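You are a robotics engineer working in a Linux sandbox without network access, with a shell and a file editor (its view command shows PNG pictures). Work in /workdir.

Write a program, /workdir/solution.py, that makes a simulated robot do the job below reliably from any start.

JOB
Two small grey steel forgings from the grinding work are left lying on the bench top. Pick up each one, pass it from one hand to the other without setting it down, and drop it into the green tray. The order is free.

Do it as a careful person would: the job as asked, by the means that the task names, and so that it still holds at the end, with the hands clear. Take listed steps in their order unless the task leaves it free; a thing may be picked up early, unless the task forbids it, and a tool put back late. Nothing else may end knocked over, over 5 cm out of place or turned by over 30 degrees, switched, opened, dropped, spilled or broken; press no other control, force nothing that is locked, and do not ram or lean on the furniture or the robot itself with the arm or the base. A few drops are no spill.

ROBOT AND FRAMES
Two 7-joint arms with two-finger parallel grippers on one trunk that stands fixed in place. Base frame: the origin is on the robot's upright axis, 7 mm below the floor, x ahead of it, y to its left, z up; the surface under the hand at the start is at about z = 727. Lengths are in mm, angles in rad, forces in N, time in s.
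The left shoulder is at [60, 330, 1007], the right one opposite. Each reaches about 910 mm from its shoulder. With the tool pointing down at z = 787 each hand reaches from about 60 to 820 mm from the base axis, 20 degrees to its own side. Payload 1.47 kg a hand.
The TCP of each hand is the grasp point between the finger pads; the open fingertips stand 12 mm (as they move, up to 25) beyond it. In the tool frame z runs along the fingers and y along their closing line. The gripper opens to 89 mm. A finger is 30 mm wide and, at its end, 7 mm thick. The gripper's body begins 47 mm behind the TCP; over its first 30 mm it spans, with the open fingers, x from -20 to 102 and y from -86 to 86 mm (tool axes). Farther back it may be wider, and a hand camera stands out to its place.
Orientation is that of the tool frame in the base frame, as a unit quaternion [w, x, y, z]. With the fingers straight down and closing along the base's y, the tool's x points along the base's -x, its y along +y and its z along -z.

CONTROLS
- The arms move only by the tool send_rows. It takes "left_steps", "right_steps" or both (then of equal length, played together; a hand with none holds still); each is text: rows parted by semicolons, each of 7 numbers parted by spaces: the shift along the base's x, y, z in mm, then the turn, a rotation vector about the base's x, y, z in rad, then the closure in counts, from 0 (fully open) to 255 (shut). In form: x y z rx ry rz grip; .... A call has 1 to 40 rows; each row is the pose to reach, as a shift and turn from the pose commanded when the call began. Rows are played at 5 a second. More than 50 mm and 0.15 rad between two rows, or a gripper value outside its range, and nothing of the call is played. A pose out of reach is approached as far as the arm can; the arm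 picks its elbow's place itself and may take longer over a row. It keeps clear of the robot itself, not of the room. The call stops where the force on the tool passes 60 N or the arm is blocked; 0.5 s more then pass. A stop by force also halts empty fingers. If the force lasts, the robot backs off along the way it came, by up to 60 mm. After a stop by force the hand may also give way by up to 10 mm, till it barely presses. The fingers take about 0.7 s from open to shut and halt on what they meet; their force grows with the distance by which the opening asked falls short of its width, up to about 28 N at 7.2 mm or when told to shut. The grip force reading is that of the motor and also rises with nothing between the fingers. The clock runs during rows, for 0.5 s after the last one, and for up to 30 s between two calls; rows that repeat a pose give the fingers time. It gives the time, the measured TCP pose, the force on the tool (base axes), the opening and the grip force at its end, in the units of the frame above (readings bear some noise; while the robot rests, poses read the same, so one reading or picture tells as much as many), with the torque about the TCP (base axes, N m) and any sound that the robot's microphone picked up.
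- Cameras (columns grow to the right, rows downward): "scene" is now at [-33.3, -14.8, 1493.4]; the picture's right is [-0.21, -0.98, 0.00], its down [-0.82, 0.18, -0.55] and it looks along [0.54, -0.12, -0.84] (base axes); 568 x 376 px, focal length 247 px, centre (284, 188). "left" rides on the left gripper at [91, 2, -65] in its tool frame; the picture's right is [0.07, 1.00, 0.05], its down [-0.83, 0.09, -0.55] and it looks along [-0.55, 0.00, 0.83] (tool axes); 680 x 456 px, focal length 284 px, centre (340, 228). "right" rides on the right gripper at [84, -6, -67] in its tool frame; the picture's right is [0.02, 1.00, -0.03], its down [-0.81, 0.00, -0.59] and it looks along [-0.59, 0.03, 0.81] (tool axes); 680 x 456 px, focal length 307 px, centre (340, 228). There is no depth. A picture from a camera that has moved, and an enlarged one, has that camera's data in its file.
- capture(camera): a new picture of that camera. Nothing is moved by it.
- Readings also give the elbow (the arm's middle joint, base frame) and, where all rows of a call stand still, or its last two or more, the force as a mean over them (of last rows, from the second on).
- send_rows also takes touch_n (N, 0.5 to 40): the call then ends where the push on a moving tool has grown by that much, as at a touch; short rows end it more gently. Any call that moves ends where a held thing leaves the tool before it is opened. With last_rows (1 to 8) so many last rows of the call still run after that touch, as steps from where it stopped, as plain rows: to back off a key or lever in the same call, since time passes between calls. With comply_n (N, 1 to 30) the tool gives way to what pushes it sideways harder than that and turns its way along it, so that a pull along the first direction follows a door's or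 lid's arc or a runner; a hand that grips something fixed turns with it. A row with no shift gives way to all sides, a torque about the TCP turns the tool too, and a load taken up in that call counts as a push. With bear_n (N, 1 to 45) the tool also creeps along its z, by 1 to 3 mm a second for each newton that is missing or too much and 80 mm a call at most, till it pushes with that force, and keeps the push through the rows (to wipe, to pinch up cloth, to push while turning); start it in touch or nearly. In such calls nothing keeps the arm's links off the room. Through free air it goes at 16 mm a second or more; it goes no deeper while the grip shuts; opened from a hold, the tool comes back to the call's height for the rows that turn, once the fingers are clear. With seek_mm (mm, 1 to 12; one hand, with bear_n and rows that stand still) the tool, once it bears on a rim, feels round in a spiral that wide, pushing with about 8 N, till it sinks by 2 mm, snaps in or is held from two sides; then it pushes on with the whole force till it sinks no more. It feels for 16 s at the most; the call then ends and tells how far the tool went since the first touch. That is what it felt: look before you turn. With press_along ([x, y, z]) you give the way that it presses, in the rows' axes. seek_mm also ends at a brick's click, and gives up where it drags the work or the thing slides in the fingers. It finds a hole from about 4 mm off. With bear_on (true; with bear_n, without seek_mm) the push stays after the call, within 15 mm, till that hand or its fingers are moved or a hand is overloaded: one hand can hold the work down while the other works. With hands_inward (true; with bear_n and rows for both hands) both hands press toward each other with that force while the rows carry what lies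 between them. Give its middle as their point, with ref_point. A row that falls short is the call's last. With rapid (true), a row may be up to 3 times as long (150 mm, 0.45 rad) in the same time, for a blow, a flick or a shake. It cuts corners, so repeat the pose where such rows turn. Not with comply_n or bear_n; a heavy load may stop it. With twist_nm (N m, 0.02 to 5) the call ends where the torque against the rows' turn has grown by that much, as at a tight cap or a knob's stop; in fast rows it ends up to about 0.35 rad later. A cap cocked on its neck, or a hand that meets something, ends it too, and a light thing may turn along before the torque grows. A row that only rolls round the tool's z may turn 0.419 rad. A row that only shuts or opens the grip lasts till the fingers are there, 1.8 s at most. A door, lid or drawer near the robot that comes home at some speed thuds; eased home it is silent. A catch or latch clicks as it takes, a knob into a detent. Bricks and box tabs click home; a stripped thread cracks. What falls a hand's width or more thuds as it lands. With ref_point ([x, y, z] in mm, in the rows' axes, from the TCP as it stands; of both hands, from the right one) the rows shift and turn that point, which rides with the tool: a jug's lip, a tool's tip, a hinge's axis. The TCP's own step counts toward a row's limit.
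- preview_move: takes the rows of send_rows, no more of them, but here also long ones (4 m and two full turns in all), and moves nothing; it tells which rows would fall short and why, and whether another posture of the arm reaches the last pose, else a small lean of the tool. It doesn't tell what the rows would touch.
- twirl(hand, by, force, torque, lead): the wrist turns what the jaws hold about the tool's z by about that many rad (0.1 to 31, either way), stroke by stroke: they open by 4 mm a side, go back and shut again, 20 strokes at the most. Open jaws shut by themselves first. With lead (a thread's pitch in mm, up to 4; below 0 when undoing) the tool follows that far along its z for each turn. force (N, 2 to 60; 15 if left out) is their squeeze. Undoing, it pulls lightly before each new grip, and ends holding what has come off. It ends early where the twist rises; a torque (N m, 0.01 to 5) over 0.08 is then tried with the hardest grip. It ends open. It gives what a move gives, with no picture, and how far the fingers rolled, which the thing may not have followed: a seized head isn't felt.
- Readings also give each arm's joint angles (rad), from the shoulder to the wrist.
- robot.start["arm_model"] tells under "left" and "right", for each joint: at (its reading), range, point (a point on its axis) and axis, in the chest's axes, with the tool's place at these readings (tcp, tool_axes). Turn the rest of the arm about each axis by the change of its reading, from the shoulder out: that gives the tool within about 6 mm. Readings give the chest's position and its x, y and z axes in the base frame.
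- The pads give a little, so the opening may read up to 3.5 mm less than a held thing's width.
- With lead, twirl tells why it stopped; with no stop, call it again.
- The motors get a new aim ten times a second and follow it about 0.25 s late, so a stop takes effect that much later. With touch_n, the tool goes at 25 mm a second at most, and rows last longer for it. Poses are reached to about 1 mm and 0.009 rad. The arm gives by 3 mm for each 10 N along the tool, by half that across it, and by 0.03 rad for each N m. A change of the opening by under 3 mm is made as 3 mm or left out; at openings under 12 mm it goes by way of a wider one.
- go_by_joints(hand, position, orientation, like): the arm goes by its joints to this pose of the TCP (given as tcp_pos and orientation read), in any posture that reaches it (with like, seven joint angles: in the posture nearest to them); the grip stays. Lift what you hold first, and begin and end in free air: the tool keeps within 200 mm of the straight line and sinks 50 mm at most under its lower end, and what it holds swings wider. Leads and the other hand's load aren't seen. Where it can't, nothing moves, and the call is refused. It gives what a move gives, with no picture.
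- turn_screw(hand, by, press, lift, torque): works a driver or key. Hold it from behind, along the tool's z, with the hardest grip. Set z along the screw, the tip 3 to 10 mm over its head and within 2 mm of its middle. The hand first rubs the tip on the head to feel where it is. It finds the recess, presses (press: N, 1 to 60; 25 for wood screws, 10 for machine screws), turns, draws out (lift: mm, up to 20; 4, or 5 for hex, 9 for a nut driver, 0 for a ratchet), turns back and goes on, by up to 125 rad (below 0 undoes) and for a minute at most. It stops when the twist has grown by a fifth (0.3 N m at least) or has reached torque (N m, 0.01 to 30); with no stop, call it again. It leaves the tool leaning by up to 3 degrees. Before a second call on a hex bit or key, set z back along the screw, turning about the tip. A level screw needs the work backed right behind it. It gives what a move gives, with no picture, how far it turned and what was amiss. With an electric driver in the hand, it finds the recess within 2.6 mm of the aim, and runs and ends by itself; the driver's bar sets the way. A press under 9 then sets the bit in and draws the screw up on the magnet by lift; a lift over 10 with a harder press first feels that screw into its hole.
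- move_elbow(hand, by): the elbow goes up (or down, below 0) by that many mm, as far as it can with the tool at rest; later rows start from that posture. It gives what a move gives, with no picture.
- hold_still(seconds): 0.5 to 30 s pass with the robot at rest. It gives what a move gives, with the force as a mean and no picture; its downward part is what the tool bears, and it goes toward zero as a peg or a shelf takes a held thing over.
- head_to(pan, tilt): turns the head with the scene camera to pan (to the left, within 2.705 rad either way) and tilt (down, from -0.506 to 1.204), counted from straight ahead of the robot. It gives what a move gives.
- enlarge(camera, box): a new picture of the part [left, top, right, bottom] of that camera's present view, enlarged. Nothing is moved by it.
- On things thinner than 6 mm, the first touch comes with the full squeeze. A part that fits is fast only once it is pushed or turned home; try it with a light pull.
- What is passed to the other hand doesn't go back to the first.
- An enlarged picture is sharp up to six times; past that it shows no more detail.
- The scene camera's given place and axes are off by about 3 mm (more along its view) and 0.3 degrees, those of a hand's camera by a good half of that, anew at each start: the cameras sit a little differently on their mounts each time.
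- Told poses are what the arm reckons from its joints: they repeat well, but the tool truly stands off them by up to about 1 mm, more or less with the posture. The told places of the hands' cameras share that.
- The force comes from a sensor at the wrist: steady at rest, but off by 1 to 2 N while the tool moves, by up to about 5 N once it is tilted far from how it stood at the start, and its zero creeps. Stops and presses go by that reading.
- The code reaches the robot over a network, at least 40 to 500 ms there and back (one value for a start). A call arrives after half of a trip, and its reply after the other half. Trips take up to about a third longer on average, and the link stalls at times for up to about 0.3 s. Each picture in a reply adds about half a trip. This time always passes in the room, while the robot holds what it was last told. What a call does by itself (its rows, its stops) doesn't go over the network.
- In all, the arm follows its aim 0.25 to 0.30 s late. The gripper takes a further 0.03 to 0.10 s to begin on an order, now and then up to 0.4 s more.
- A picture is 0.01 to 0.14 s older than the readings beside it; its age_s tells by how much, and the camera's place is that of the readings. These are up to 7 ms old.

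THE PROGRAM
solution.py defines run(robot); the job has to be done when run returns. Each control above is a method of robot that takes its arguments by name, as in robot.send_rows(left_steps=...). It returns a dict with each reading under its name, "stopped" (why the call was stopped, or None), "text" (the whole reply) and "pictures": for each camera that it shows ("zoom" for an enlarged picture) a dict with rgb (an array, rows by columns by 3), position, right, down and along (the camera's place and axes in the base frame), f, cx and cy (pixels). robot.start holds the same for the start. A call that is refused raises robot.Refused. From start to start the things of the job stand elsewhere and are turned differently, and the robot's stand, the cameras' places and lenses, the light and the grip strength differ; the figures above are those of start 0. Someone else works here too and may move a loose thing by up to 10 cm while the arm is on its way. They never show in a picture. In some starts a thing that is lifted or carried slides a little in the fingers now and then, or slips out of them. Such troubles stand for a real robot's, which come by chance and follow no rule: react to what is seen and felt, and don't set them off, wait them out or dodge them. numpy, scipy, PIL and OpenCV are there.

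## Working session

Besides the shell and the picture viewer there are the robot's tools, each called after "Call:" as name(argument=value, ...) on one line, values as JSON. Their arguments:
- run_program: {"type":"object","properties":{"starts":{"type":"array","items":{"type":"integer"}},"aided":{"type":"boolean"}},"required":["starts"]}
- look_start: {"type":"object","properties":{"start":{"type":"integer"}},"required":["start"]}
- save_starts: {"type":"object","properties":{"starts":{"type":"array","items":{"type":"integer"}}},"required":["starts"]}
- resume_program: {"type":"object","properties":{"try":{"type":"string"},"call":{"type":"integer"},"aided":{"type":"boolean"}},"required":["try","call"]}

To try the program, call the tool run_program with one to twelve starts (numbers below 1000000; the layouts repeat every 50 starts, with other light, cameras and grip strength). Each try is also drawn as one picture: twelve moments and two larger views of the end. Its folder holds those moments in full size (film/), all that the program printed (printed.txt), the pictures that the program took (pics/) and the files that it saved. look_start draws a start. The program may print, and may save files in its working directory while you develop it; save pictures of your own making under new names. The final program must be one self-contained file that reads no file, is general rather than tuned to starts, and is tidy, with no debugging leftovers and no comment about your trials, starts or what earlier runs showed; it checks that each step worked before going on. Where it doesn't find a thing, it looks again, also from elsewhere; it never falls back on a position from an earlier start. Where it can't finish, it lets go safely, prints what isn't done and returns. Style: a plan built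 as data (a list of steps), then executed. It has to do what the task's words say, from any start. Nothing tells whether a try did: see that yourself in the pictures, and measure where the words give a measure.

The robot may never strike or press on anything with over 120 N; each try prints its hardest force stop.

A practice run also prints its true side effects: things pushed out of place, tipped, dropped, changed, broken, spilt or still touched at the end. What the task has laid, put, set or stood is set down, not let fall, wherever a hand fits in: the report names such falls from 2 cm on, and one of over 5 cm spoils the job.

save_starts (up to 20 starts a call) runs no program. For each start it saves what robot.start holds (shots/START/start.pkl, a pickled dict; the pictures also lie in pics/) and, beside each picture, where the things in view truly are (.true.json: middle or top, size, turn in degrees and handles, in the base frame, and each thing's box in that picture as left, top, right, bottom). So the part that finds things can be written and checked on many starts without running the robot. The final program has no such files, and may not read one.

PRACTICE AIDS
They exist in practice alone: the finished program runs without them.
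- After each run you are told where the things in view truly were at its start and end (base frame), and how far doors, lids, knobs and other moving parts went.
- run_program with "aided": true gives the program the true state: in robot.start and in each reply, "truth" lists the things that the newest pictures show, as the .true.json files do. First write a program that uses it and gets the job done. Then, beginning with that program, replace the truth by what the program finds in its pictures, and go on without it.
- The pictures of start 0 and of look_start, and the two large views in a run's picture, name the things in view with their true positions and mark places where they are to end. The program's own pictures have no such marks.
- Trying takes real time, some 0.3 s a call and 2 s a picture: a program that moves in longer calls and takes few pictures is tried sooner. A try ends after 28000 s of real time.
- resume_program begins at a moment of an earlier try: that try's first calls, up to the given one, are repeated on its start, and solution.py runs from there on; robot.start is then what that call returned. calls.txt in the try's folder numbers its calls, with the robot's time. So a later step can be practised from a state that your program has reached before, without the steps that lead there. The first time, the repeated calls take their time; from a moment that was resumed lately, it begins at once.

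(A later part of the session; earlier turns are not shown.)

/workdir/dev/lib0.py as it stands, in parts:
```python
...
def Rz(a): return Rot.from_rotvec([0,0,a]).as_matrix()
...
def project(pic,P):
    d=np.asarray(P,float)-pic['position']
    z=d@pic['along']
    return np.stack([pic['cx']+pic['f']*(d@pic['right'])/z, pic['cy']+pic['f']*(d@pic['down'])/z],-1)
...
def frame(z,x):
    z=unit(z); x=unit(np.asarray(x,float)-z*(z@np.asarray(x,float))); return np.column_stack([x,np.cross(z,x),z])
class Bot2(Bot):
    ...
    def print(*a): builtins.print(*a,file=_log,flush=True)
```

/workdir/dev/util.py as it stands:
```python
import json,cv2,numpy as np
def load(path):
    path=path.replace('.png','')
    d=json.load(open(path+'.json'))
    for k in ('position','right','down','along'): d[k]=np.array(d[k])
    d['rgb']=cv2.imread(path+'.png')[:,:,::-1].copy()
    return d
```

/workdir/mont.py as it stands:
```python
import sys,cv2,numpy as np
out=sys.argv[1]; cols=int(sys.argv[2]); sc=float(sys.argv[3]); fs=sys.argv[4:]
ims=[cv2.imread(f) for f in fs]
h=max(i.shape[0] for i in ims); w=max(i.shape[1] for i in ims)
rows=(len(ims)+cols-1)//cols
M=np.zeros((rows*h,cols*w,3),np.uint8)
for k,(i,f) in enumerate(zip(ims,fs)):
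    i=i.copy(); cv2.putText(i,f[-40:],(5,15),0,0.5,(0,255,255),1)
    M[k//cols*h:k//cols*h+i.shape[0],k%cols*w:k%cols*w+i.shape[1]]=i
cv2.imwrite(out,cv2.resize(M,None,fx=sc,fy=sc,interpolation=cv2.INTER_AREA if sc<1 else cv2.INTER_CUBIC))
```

```bash
cd /workdir && cat > dev/data.py <<'E'
import glob,json,re,os,numpy as np
from util import load
def runs():
    for d in sorted(glob.glob('/workdir/runs/00[67]_start*')):
        T=json.load(open(d+'/truth0.json'))
        P=sorted(glob.glob(d+'/pics/*.png'))[3:]
        F=[t for t in T if 'forging' in t['name']]
        tray=[t for t in T if 'green tray' in t['name']][0]
        n=7 if '006_' in d else 8
        per=[P[4+k*n:4+(k+1)*n] for k in range(2)] if len(P)>=4+2*n else []
        yield dict(d=d,T=T,F=F,tray=tray,zt=tray['foot_top_z'][0],scene=P[0],zooms=P[1:4],per=per)
E
cat > /tmp/a.py <<'E'
import sys; sys.path.insert(0,'dev')
from lib0 import *; from util import *; from data import *
def rect(pic,o,ex,ey,hx=36,hy=22,s=8):
    u,v=np.meshgrid(np.arange(-hx*s,hx*s)/s,-np.arange(-hy*s,hy*s)/s)
    P=o+u[...,None]*ex+v[...,None]*ey
    m=project(pic,P).astype(np.float32)
    im=cv2.remap(pic['rgb'],m[...,0]-.5,m[...,1]-.5,cv2.INTER_CUBIC)[:,:,::-1].copy()
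    for x in (-26.5,0,26.5): cv2.line(im,(int((x+hx)*s),0),(int((x+hx)*s),2*hy*s),(0,255,255),1)
    for y in (-13,13): cv2.line(im,(0,int((hy-y)*s)),(2*hx*s,int((hy-y)*s)),(0,255,255),1)
    return im
ims=[]
for r in runs():
    for f,p in list(zip(r['F'],r['per']))[:1]:
        R=Rz(np.radians(f['yaw']))
        ims.append(rect(load(p[0]),np.array(f['centre']),R[:,0],R[:,1],s=5))
print(len(ims))
cv2.imwrite('/tmp/m.png',np.vstack([np.hstack(ims[i:i+5]) for i in range(0,15,5)]))
E
python3 /tmp/a.py; python3 mont.py /tmp/m2.png 4 0.62 $(for s in 7 11 12 18; do ls runs/007_start$s/pics/*.png | tail -3;  ls runs/007_start$s/pics/*.png | tail -5 | head -1; done)
```

```text
15
```

View /tmp/m.png

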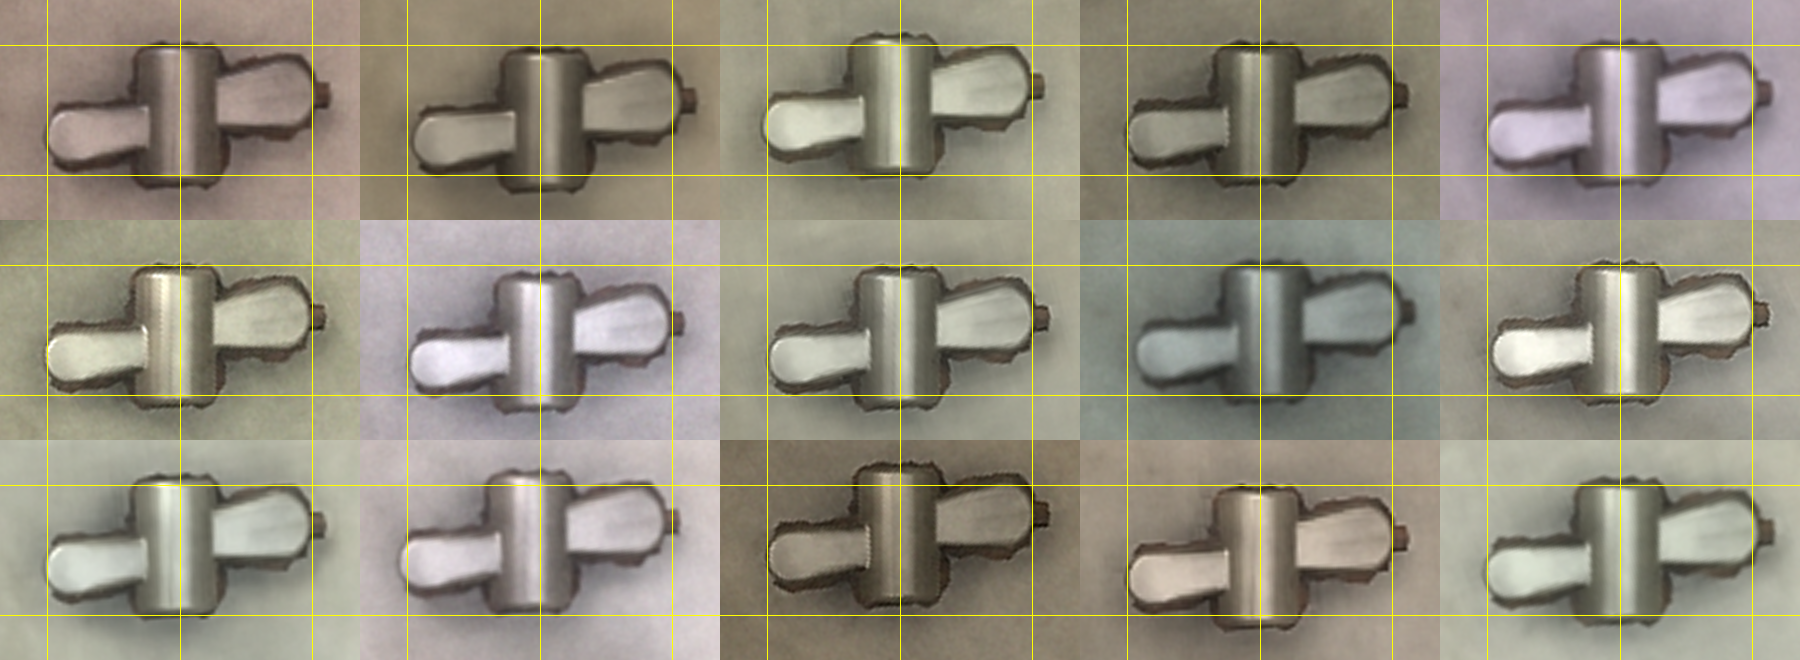

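View /tmp/m2.png

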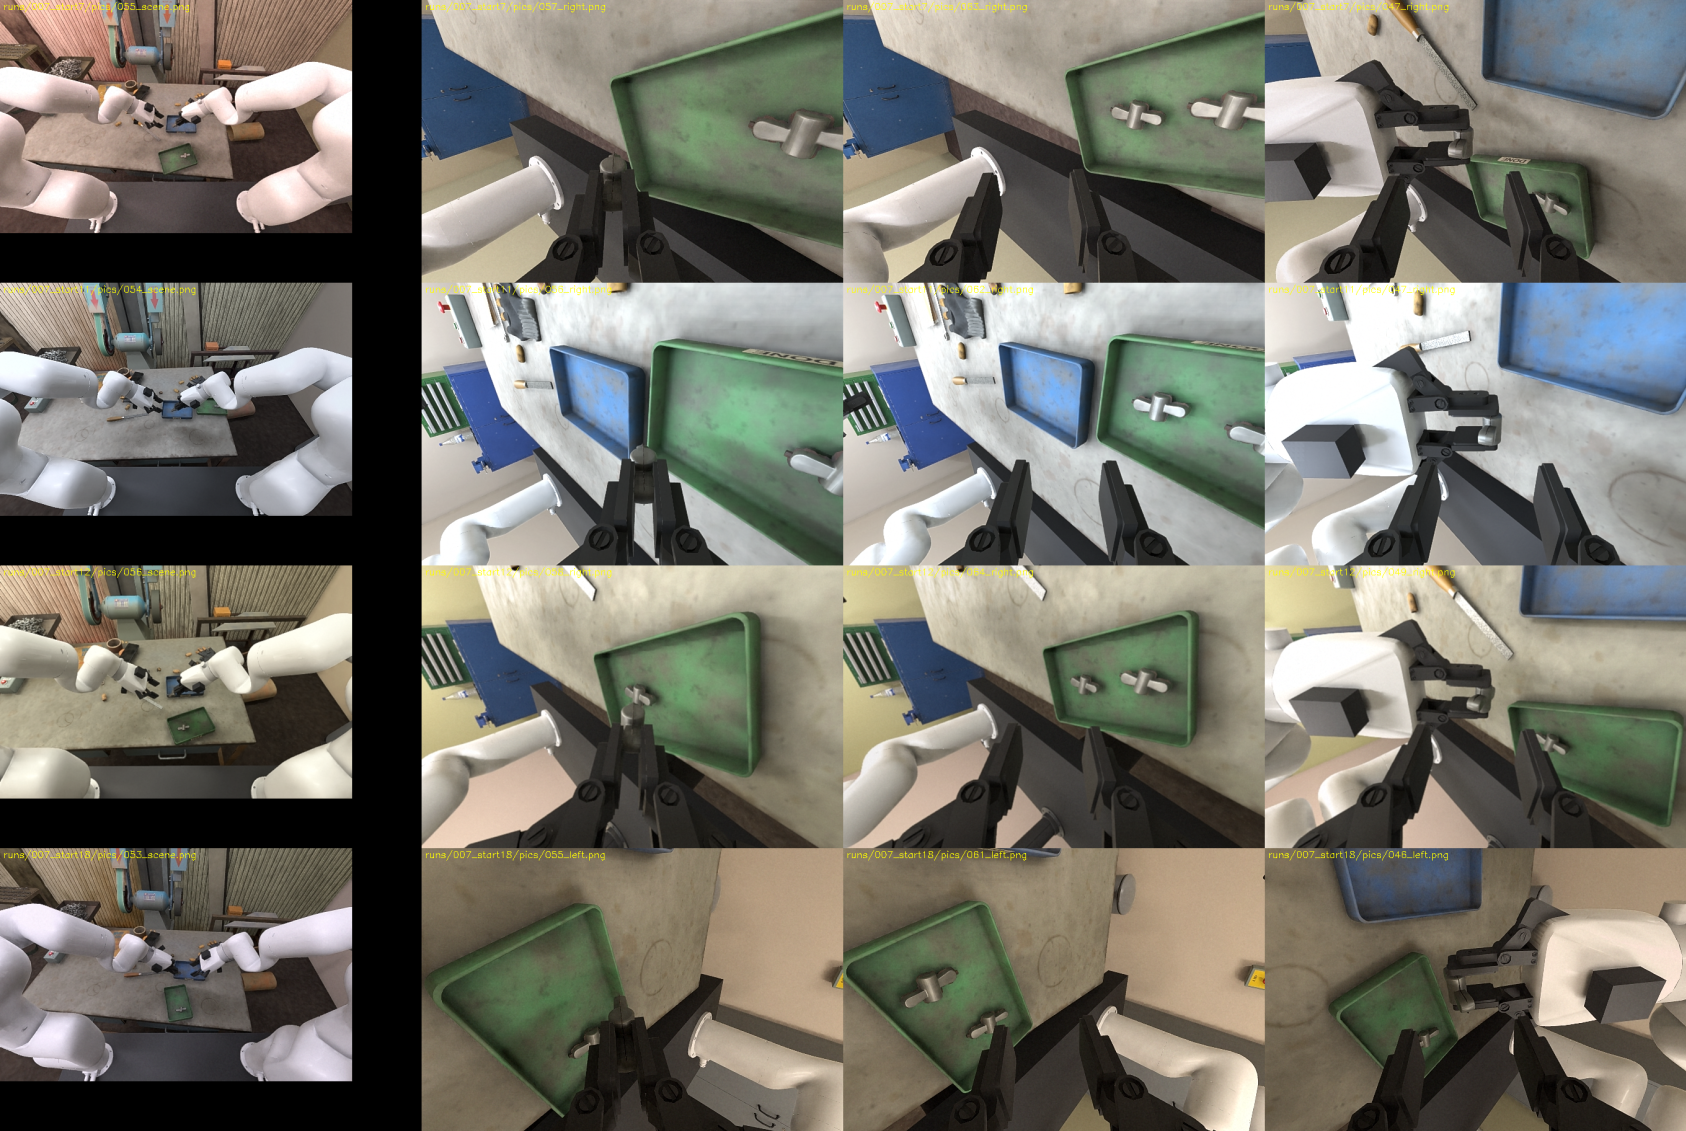

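```bash
cd /workdir && cat > dev/vision.py <<'E'
from collections import namedtuple

import cv2
import numpy as np
from scipy import fft, ndimage
from scipy.spatial.transform import Rotation

# ---------------------------------------------------------------- geometry

UP = np.array([0.0, 0.0, 1.0])


class Pose(namedtuple("Pose", "p R")):
    """A frame: its origin p and its axes, the columns of R."""

    def at(self, points):
        return np.asarray(points, float) @ self.R.T + self.p

    def __matmul__(self, other):
        return Pose(self.at(other.p), self.R @ other.R)

    def inverse(self):
        return Pose(-self.p @ self.R, self.R.T)

    def shifted(self, by):
        return Pose(self.p + by, self.R)


def turn(x=0.0, y=0.0, z=0.0):
    return Rotation.from_rotvec([x, y, z]).as_matrix()


def unit(v):
    return v / np.linalg.norm(v, axis=-1, keepdims=True)


def forging_solids():
    """The forging as convex solids: x along its arms, y along its boss."""
    angles = np.linspace(0, 2 * np.pi, 16, endpoint=False)
    ring = np.column_stack([np.cos(angles), np.sin(angles)])

    def arm(end, radius, root, half_width, half_thickness):
        def layer(grow_x, grow_y, z):
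            head = end + ring * [radius + grow_x, radius + grow_y]
            foot = root + np.array([[0, 1], [0, -1]]) * (half_width + grow_y)
            return [(x, y, z) for x, y in np.vstack([head, foot])]

        return layer(-0.7, -0.7, -half_thickness) + layer(0.2, 1.3, 0) + layer(-0.7, -0.7, half_thickness)

    boss = [(7.6 * x, y, 7.6 * z) for x, z in ring for y in (-12.7, 12.7)]
    flash = [(i * x, j * y, 0) for x, y in ((9.2, 11.5), (6.5, 14.1)) for i in (-1, 1) for j in (-1, 1)]
    thick_arm = arm((-21.0, -4.0), 5.5, (-6.0, -2.2), 4.5, 5.5)
    thin_arm = arm((19.8, 4.0), 6.7, (6.0, 2.5), 5.0, 3.8)
    return [np.array(solid) for solid in (boss + flash, thick_arm, thin_arm)]


FORGING = forging_solids()


def fingertip(opening):
    """How far the fingertips stand beyond the TCP; they swing on an arc."""
    return np.sqrt(55.0**2 - (opening / 2 - 8.9) ** 2) - 30.0


FP = [16.0, -1.5, 0.0, 6.0]


def finger_solids(opening):
    """The two finger plates as they look, in the tool frame."""
    hw, dz, y0, y1 = FP
    side = [(hw, -36.0), (hw, -4.0), (hw - 1.2, -1.2), (hw - 4.0, 0.0)]
    end = fingertip(opening) + dz
    return [np.array([(i * x, j * (opening / 2 + y), end + z) for x, z in side for i in (-1, 1) for y in (y0, y1)])
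            for j in (-1, 1)]


# ------------------------------------------------------------------ vision

def edge_field(rgb, blur):
    """Edges as complex numbers: twice their normal's angle, strength up to 1."""
    logs = cv2.GaussianBlur(np.log(rgb.astype(np.float32) + 20), (0, 0), blur)
    down, right = np.gradient(logs, axis=(0, 1))
    slopes = (right + 1j * down) * blur
    return ((slopes**2).sum(2) / ((np.abs(slopes) ** 2).sum(2) + EPS**2)).astype(np.complex64)


EPS = 0.06


class View:
    """A picture with its camera."""

    def __init__(self, picture):
        self.rgb = picture["rgb"]
        self.eye = np.array(picture["position"], float)
        self.axes = np.array([picture["right"], picture["down"], picture["along"]], float)
        self.f = picture["f"]
        self.centre = np.array([picture["cx"], picture["cy"]]) - 0.5
        self.fields = {}

    def project(self, points):
        local = (points - self.eye) @ self.axes.T
        return self.centre + self.f * local[..., :2] / np.maximum(local[..., 2:], 1e-3)

    def on_level(self, pixels, z):
        """Where the rays through these pixels meet the level z."""
        flat = (np.asarray(pixels, float) - self.centre) / self.f
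        rays = flat @ self.axes[:2] + self.axes[2]
        return self.eye + rays * (z - self.eye[2]) / np.minimum(rays[..., 2:], -1e-3)

    def edges(self, blur):
        blur = max(0.7, round(blur, 1))
        if blur not in self.fields:
            self.fields[blur] = edge_field(self.rgb, blur)
        return self.fields[blur]

    def plan_view(self, middle, half, cell):
        """The level through middle as seen from above: colours, places, and which are in the picture."""
        xs, ys = np.meshgrid(np.arange(-half[0], half[0], cell), np.arange(-half[1], half[1], cell))
        places = middle + np.dstack([xs, ys, np.zeros_like(xs)])
        pixels = self.project(places).astype(np.float32)
        shown = ((pixels > 1) & (pixels < np.array(self.rgb.shape[1::-1]) - 2)).all(2)
        span = cell * self.f / np.linalg.norm(middle - self.eye)
        rgb = cv2.GaussianBlur(self.rgb, (0, 0), 0.35 * span)
        return cv2.remap(rgb, pixels, None, cv2.INTER_LINEAR, borderMode=cv2.BORDER_REPLICATE), places, shown


def outline(solids, eye, hiders=()):
    """Points 1 mm apart on the solids' silhouette as seen from eye, and its direction at each."""
    ahead = unit(np.vstack(solids).mean(0) - eye)
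    across = np.linalg.svd(ahead[None])[2][1:] * np.linalg.norm(np.vstack(solids).mean(0) - eye)

    def flat(points):
        return ((points - eye) @ across.T / ((points - eye) @ ahead)[:, None]).astype(np.float32)

    bodies = [*solids, *hiders]
    rims = [body[cv2.convexHull(flat(body), returnPoints=False)[:, 0]] for body in bodies]
    points, directions = [], []
    for i, rim in enumerate(rims[:len(solids)]):
        loop = np.vstack([rim, rim[:1]])
        run = np.r_[0, np.cumsum(np.linalg.norm(np.diff(flat(loop), axis=0), axis=1))]
        stops = np.arange(0.5, run[-1])
        samples = np.column_stack([np.interp(stops, run, axis) for axis in loop.T])
        free = np.ones(len(samples), bool)
        for j, other in enumerate(rims):
            if j != i:
                polygon, margin = flat(other), 0.0 if j < len(solids) else 0.8
                free &= [cv2.pointPolygonTest(polygon, q.tolist(), True) < -margin for q in flat(samples)]
        points.append(samples[free])
        directions.append(unit(np.diff(loop, axis=0)[np.searchsorted(run, stops) - 1])[free])
    return np.vstack(points), np.vstack(directions)


def edge_match(view, field, points, directions):
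    """How well the picture's edges run along an outline, point by point, from -1 to 1."""
    pixels = view.project(points)
    along = unit(view.project(points + directions) - pixels + 1e-9)
    normals = along[..., 1] - 1j * along[..., 0]
    found = ndimage.map_coordinates(field, [pixels[..., 1], pixels[..., 0]], order=1)
    return (found * np.conj(normals) ** 2).real


def fit(solids, guess, views, shift, tilt, hiders=(), keep=None):
    """Moves solids from guess till their outline lies on the views' edges; gives the pose and its score.

    shift and tilt tell how far the guess may be off along and about the base's axes, as rows or sizes.
    """
    rng = np.random.default_rng(0)
    shift, tilt = (np.diag(m) if np.ndim(m) == 1 else np.array(m) for m in (shift, tilt))
    n = len(shift) + len(tilt)
    mean, spread = np.zeros(n), np.eye(n)

    def poses(x):
        return (guess.p + x[:, :len(shift)] @ shift,
                Rotation.from_rotvec(x[:, len(shift):] @ tilt).as_matrix() @ guess.R)

    pose = guess
    for blur_mm in (1.1, 0.55):
        back = pose.inverse()
        targets = [(view, view.edges(blur_mm * view.f / np.linalg.norm(view.eye - guess.p)),
                    *outline(solids, back.at(view.eye), [back.at(h) for h in hiders])) for view in views]
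        if keep:
            targets = [(v, f, P[keep(P)], D[keep(P)]) for v, f, P, D in targets]
        for _ in range(6):
            x = np.vstack([mean, rng.multivariate_normal(mean, spread, 300)])
            p, R = poses(x)
            Rt = R.transpose(0, 2, 1)
            scores = np.hstack([edge_match(view, field, points @ Rt + p[:, None], directions @ Rt)
                                for view, field, points, directions in targets]).mean(1)
            best = np.argsort(0.004 * (x**2).sum(1) - scores)[:25]
            mean, spread = x[best].mean(0), 1.3 * np.cov(x[best].T) + 0.002 * np.eye(n)
        pose, score = Pose(p[best[0]], R[best[0]]), scores[best[0]]
        spread = spread + 0.03 * np.eye(n)
    return pose, score


Find = namedtuple("Find", "pose score")
LIES = [(turn(y=0.08), 7.5), (turn(y=0.08) @ turn(x=np.pi), 7.5), (turn(x=np.pi / 2), 13.0), (turn(x=-np.pi / 2), 13.0)]


def spot_forgings(view, middle, half, count):
    """Rough poses of the most forging-like things that lie on the level of middle, around it."""
    cell = 1.3
    middle = middle + 8.0 * UP
    rgb, places, shown = view.plan_view(middle, half, cell)
    size = [fft.next_fast_len(n + 40) for n in shown.shape]
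    spectrum = fft.fft2(edge_field(rgb, 0.9) * shown, size)
    sight = (view.eye - middle) / (view.eye - middle)[2]
    top, which, poses = np.full(shown.shape, -1.0), np.zeros(shown.shape, int), []
    for lie, height in LIES:
        for yaw in np.linspace(0, 2 * np.pi, 40, endpoint=False):
            pose = Pose((height - 8.0) * UP, turn(z=yaw) @ lie)
            points, directions = outline(FORGING, pose.inverse().at(view.eye - middle))
            points, directions = ((v - v[:, 2:] * sight)[:, :2] for v in (pose.at(points), directions @ pose.R.T))
            columns, rows = np.round(points / cell).astype(int).T
            along = unit(directions)
            template = np.zeros(size, np.complex64)
            np.add.at(template, (rows, columns), (along[:, 1] - 1j * along[:, 0]) ** 2 / len(points))
            match = fft.ifft2(spectrum * np.conj(fft.fft2(template))).real[:shown.shape[0], :shown.shape[1]]
            which[match > top] = len(poses)
            top = np.maximum(top, match)
            poses.append(pose)
    finds = []
    for _ in range(count):
        peak = np.unravel_index(top.argmax(), top.shape)
        finds.append(Find(poses[which[peak]].shifted(places[peak]), top[peak]))
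        top[np.linalg.norm(places - places[peak], axis=2) < 22] = -1
    return finds
E
cat > /tmp/a.py <<'E'
import sys,time; sys.path.insert(0,'dev')
from vision import *; from data import *
np.set_printoptions(precision=1,suppress=True,linewidth=200)
def name(T,p):
    t=min(T,key=lambda t:np.linalg.norm(np.array(t['centre'][:2])-p[:2])); d=np.linalg.norm(np.array(t['centre'][:2])-p[:2])
    return t['name'][:6]+'%d'%d
for r in runs():
    t0=time.time()
    out=[]
    for z,m in zip(r['zooms'][:2],([770,220,722.],[770,-200,722.])):
        v=View(load(z))
        for f in spot_forgings(v,np.array(m),(240,300),5):
            p,s=fit(FORGING,f.pose,[v],(2,2,0.1),(0.05,0.05,0.1))
            out.append((round(s,2),round(f.score,2),name(r['T'],p.p)))
    print(r['d'][-8:],round(time.time()-t0,1),' '.join('%.2f/%.2f:%s'%o for o in sorted(out)[::-1][:7]))
E
python3 /tmp/a.py
```

```text
6_start1 1.6 0.61/0.60:rocker203 0.58/0.57:rocker185 0.57/0.59:orange219 0.57/0.53:orange228 0.56/0.57:rocker551 0.54/0.47:rocker468 0.53/0.57:rocker218
6_start2 1.4 0.65/0.62:right 219 0.62/0.62:rocker258 0.62/0.62:right 249 0.62/0.61:rocker215 0.61/0.65:right 238 0.61/0.60:rocker177 0.59/0.63:folded243
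6_start3 1.3 0.60/0.48:rocker176 0.59/0.63:folded224 0.59/0.59:folded212 0.58/0.58:folded207 0.55/0.56:folded249 0.54/0.55:folded204 0.53/0.46:rocker204
6_start4 1.3 0.60/0.58:right 229 0.58/0.59:rocker156 0.57/0.58:rocker246 0.56/0.64:right 225 0.54/0.61:right 223 0.52/0.54:folded185 0.50/0.52:folded182
6_start5 1.3 0.69/0.62:right 225 0.62/0.60:folded266 0.61/0.59:right 230 0.56/0.60:right 234 0.56/0.59:right 256 0.55/0.57:folded223 0.52/0.51:rocker198
6_start6 1.3 0.61/0.60:right 263 0.59/0.66:right 244 0.59/0.52:rocker202 0.59/0.52:folded273 0.58/0.61:right 240 0.55/0.57:rocker253 0.55/0.55:folded243
_start10 1.4 0.69/0.64:rocker230 0.66/0.66:rocker243 0.62/0.64:orange196 0.60/0.64:orange184 0.60/0.63:right 226 0.59/0.61:orange200 0.58/0.65:right 231
_start11 1.3 0.66/0.61:right 212 0.63/0.64:right 338 0.62/0.67:right 223 0.62/0.66:right 231 0.61/0.53:rocker213 0.56/0.60:rocker157 0.54/0.62:right 232
_start12 1.3 0.63/0.61:rocker175 0.62/0.65:folded274 0.62/0.58:folded246 0.61/0.62:rocker578 0.60/0.57:rocker188 0.56/0.59:rocker475 0.56/0.59:rocker163
_start13 1.3 0.65/0.60:rocker344 0.63/0.56:rocker198 0.61/0.60:rocker265 0.61/0.56:orange190 0.59/0.56:rocker184 0.58/0.63:rocker398 0.55/0.61:rocker371
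_start14 1.4 0.62/0.71:right 241 0.59/0.66:right 245 0.56/0.52:rocker218 0.55/0.59:right 355 0.54/0.67:right 248 0.54/0.60:rocker181 0.51/0.55:brown 105
_start15 1.3 0.67/0.65:rocker176 0.64/0.66:rocker196 0.62/0.66:green 454 0.62/0.60:rocker269 0.61/0.61:green 493 0.60/0.67:green 439 0.60/0.60:rocker206
_start16 1.4 0.62/0.64:rocker288 0.62/0.60:rocker581 0.62/0.57:rocker207 0.60/0.64:rocker465 0.58/0.59:rocker224 0.58/0.59:orange213 0.57/0.60:rocker191
_start18 1.4 0.65/0.64:right 234 0.64/0.62:right 245 0.58/0.59:rocker184 0.58/0.54:rocker184 0.56/0.62:right 249 0.49/0.51:folded212 0.47/0.59:right 278
7_start7 1.4 0.66/0.65:right 246 0.63/0.64:right 272 0.56/0.58:right 265 0.53/0.62:mobile186 0.50/0.60:right 233 0.44/0.58:right 250 0.42/0.53:folded222
7_start9 1.4 0.61/0.61:mobile228 0.53/0.47:rocker525 0.51/0.48:rocker473 0.50/0.53:folded213 0.50/0.45:rocker209 0.46/0.45:rocker500 0.43/0.49:folded205
```

```bash
cd /workdir && ls && ls dev runs && cat dev/vision.py
```

```text
dev
mont.py
pics
runs
shots
solution.py
start0
summ.py
dev:
data.py
kin.py
lib0.py
slides.py
util.py
vision.py

runs:
003_start0
004_start0
005_start0
006_start1
006_start2
006_start3
006_start4
006_start5
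006_start6
007_start10
007_start11
007_start12
007_start13
007_start14
007_start15
007_start16
007_start18
007_start7
007_start9
from collections import namedtuple

import cv2
import numpy as np
from scipy import fft, ndimage
from scipy.spatial.transform import Rotation

# ---------------------------------------------------------------- geometry

UP = np.array([0.0, 0.0, 1.0])


class Pose(namedtuple("Pose", "p R")):
    """A frame: its origin p and its axes, the columns of R."""

    def at(self, points):
        return np.asarray(points, float) @ self.R.T + self.p

    def __matmul__(self, other):
        return Pose(self.at(other.p), self.R @ other.R)

    def inverse(self):
        return Pose(-self.p @ self.R, self.R.T)

    def shifted(self, by):
        return Pose(self.p + by, self.R)


def turn(x=0.0, y=0.0, z=0.0):
    return Rotation.from_rotvec([x, y, z]).as_matrix()


def unit(v):
    return v / np.linalg.norm(v, axis=-1, keepdims=True)


def forging_solids():
    """The forging as convex solids: x along its arms, y along its boss."""
    angles = np.linspace(0, 2 * np.pi, 16, endpoint=False)
    ring = np.column_stack([np.cos(angles), np.sin(angles)])

    def arm(end, radius, root, half_width, half_thickness):
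        def layer(grow_x, grow_y, z):
            head = end + ring * [radius + grow_x, radius + grow_y]
            foot = root + np.array([[0, 1], [0, -1]]) * (half_width + grow_y)
            return [(x, y, z) for x, y in np.vstack([head, foot])]

        return layer(-0.7, -0.7, -half_thickness) + layer(0.2, 1.3, 0) + layer(-0.7, -0.7, half_thickness)

    boss = [(7.6 * x, y, 7.6 * z) for x, z in ring for y in (-12.7, 12.7)]
    flash = [(i * x, j * y, 0) for x, y in ((9.2, 11.5), (6.5, 14.1)) for i in (-1, 1) for j in (-1, 1)]
    thick_arm = arm((-21.0, -4.0), 5.5, (-6.0, -2.2), 4.5, 5.5)
    thin_arm = arm((19.8, 4.0), 6.7, (6.0, 2.5), 5.0, 3.8)
    return [np.array(solid) for solid in (boss + flash, thick_arm, thin_arm)]


FORGING = forging_solids()


def fingertip(opening):
    """How far the fingertips stand beyond the TCP; they swing on an arc."""
    return np.sqrt(55.0**2 - (opening / 2 - 8.9) ** 2) - 30.0


FP = [16.0, -1.5, 0.0, 6.0]


def finger_solids(opening):
    """The two finger plates as they look, in the tool frame."""
    hw, dz, y0, y1 = FP
    side = [(hw, -36.0), (hw, -4.0), (hw - 1.2, -1.2), (hw - 4.0, 0.0)]
    end = fingertip(opening) + dz
    return [np.array([(i * x, j * (opening / 2 + y), end + z) for x, z in side for i in (-1, 1) for y in (y0, y1)])
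            for j in (-1, 1)]


# ------------------------------------------------------------------ vision

def edge_field(rgb, blur):
    """Edges as complex numbers: twice their normal's angle, strength up to 1."""
    logs = cv2.GaussianBlur(np.log(rgb.astype(np.float32) + 20), (0, 0), blur)
    down, right = np.gradient(logs, axis=(0, 1))
    slopes = (right + 1j * down) * blur
    return ((slopes**2).sum(2) / ((np.abs(slopes) ** 2).sum(2) + EPS**2)).astype(np.complex64)


EPS = 0.06


class View:
    """A picture with its camera."""

    def __init__(self, picture):
        self.rgb = picture["rgb"]
        self.eye = np.array(picture["position"], float)
        self.axes = np.array([picture["right"], picture["down"], picture["along"]], float)
        self.f = picture["f"]
        self.centre = np.array([picture["cx"], picture["cy"]]) - 0.5
        self.fields = {}

    def project(self, points):
        local = (points - self.eye) @ self.axes.T
        return self.centre + self.f * local[..., :2] / np.maximum(local[..., 2:], 1e-3)

    def on_level(self, pixels, z):
        """Where the rays through these pixels meet the level z."""
        flat = (np.asarray(pixels, float) - self.centre) / self.f
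        rays = flat @ self.axes[:2] + self.axes[2]
        return self.eye + rays * (z - self.eye[2]) / np.minimum(rays[..., 2:], -1e-3)

    def edges(self, blur):
        blur = max(0.7, round(blur, 1))
        if blur not in self.fields:
            self.fields[blur] = edge_field(self.rgb, blur)
        return self.fields[blur]

    def plan_view(self, middle, half, cell):
        """The level through middle as seen from above: colours, places, and which are in the picture."""
        xs, ys = np.meshgrid(np.arange(-half[0], half[0], cell), np.arange(-half[1], half[1], cell))
        places = middle + np.dstack([xs, ys, np.zeros_like(xs)])
        pixels = self.project(places).astype(np.float32)
        shown = ((pixels > 1) & (pixels < np.array(self.rgb.shape[1::-1]) - 2)).all(2)
        span = cell * self.f / np.linalg.norm(middle - self.eye)
        rgb = cv2.GaussianBlur(self.rgb, (0, 0), 0.35 * span)
        return cv2.remap(rgb, pixels, None, cv2.INTER_LINEAR, borderMode=cv2.BORDER_REPLICATE), places, shown


def outline(solids, eye, hiders=()):
    """Points 1 mm apart on the solids' silhouette as seen from eye, and its direction at each."""
    ahead = unit(np.vstack(solids).mean(0) - eye)
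    across = np.linalg.svd(ahead[None])[2][1:] * np.linalg.norm(np.vstack(solids).mean(0) - eye)

    def flat(points):
        return ((points - eye) @ across.T / ((points - eye) @ ahead)[:, None]).astype(np.float32)

    bodies = [*solids, *hiders]
    rims = [body[cv2.convexHull(flat(body), returnPoints=False)[:, 0]] for body in bodies]
    points, directions = [], []
    for i, rim in enumerate(rims[:len(solids)]):
        loop = np.vstack([rim, rim[:1]])
        run = np.r_[0, np.cumsum(np.linalg.norm(np.diff(flat(loop), axis=0), axis=1))]
        stops = np.arange(0.5, run[-1])
        samples = np.column_stack([np.interp(stops, run, axis) for axis in loop.T])
        free = np.ones(len(samples), bool)
        for j, other in enumerate(rims):
            if j != i:
                polygon, margin = flat(other), 0.0 if j < len(solids) else 0.8
                free &= [cv2.pointPolygonTest(polygon, q.tolist(), True) < -margin for q in flat(samples)]
        points.append(samples[free])
        directions.append(unit(np.diff(loop, axis=0)[np.searchsorted(run, stops) - 1])[free])
    return np.vstack(points), np.vstack(directions)


def edge_match(view, field, points, directions):
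    """How well the picture's edges run along an outline, point by point, from -1 to 1."""
    pixels = view.project(points)
    along = unit(view.project(points + directions) - pixels + 1e-9)
    normals = along[..., 1] - 1j * along[..., 0]
    found = ndimage.map_coordinates(field, [pixels[..., 1], pixels[..., 0]], order=1)
    return (found * np.conj(normals) ** 2).real


def fit(solids, guess, views, shift, tilt, hiders=(), keep=None):
    """Moves solids from guess till their outline lies on the views' edges; gives the pose and its score.

    shift and tilt tell how far the guess may be off along and about the base's axes, as rows or sizes.
    """
    rng = np.random.default_rng(0)
    shift, tilt = (np.diag(m) if np.ndim(m) == 1 else np.array(m) for m in (shift, tilt))
    n = len(shift) + len(tilt)
    mean, spread = np.zeros(n), np.eye(n)

    def poses(x):
        return (guess.p + x[:, :len(shift)] @ shift,
                Rotation.from_rotvec(x[:, len(shift):] @ tilt).as_matrix() @ guess.R)

    pose = guess
    for blur_mm in (1.1, 0.55):
        back = pose.inverse()
        targets = [(view, view.edges(blur_mm * view.f / np.linalg.norm(view.eye - guess.p)),
                    *outline(solids, back.at(view.eye), [back.at(h) for h in hiders])) for view in views]
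        if keep:
            targets = [(v, f, P[keep(P)], D[keep(P)]) for v, f, P, D in targets]
        for _ in range(6):
            x = np.vstack([mean, rng.multivariate_normal(mean, spread, 300)])
            p, R = poses(x)
            Rt = R.transpose(0, 2, 1)
            scores = np.hstack([edge_match(view, field, points @ Rt + p[:, None], directions @ Rt)
                                for view, field, points, directions in targets]).mean(1)
            best = np.argsort(0.004 * (x**2).sum(1) - scores)[:25]
            mean, spread = x[best].mean(0), 1.3 * np.cov(x[best].T) + 0.002 * np.eye(n)
        pose, score = Pose(p[best[0]], R[best[0]]), scores[best[0]]
        spread = spread + 0.03 * np.eye(n)
    return pose, score


Find = namedtuple("Find", "pose score")
LIES = [(turn(y=0.08), 7.5), (turn(y=0.08) @ turn(x=np.pi), 7.5), (turn(x=np.pi / 2), 13.0), (turn(x=-np.pi / 2), 13.0)]


def spot_forgings(view, middle, half, count):
    """Rough poses of the most forging-like things that lie on the level of middle, around it."""
    cell = 1.3
    middle = middle + 8.0 * UP
    rgb, places, shown = view.plan_view(middle, half, cell)
    size = [fft.next_fast_len(n + 40) for n in shown.shape]
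    spectrum = fft.fft2(edge_field(rgb, 0.9) * shown, size)
    sight = (view.eye - middle) / (view.eye - middle)[2]
    top, which, poses = np.full(shown.shape, -1.0), np.zeros(shown.shape, int), []
    for lie, height in LIES:
        for yaw in np.linspace(0, 2 * np.pi, 40, endpoint=False):
            pose = Pose((height - 8.0) * UP, turn(z=yaw) @ lie)
            points, directions = outline(FORGING, pose.inverse().at(view.eye - middle))
            points, directions = ((v - v[:, 2:] * sight)[:, :2] for v in (pose.at(points), directions @ pose.R.T))
            columns, rows = np.round(points / cell).astype(int).T
            along = unit(directions)
            template = np.zeros(size, np.complex64)
            np.add.at(template, (rows, columns), (along[:, 1] - 1j * along[:, 0]) ** 2 / len(points))
            match = fft.ifft2(spectrum * np.conj(fft.fft2(template))).real[:shown.shape[0], :shown.shape[1]]
            which[match > top] = len(poses)
            top = np.maximum(top, match)
            poses.append(pose)
    finds = []
    for _ in range(count):
        peak = np.unravel_index(top.argmax(), top.shape)
        finds.append(Find(poses[which[peak]].shifted(places[peak]), top[peak]))
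        top[np.linalg.norm(places - places[peak], axis=2) < 22] = -1
    return finds
```

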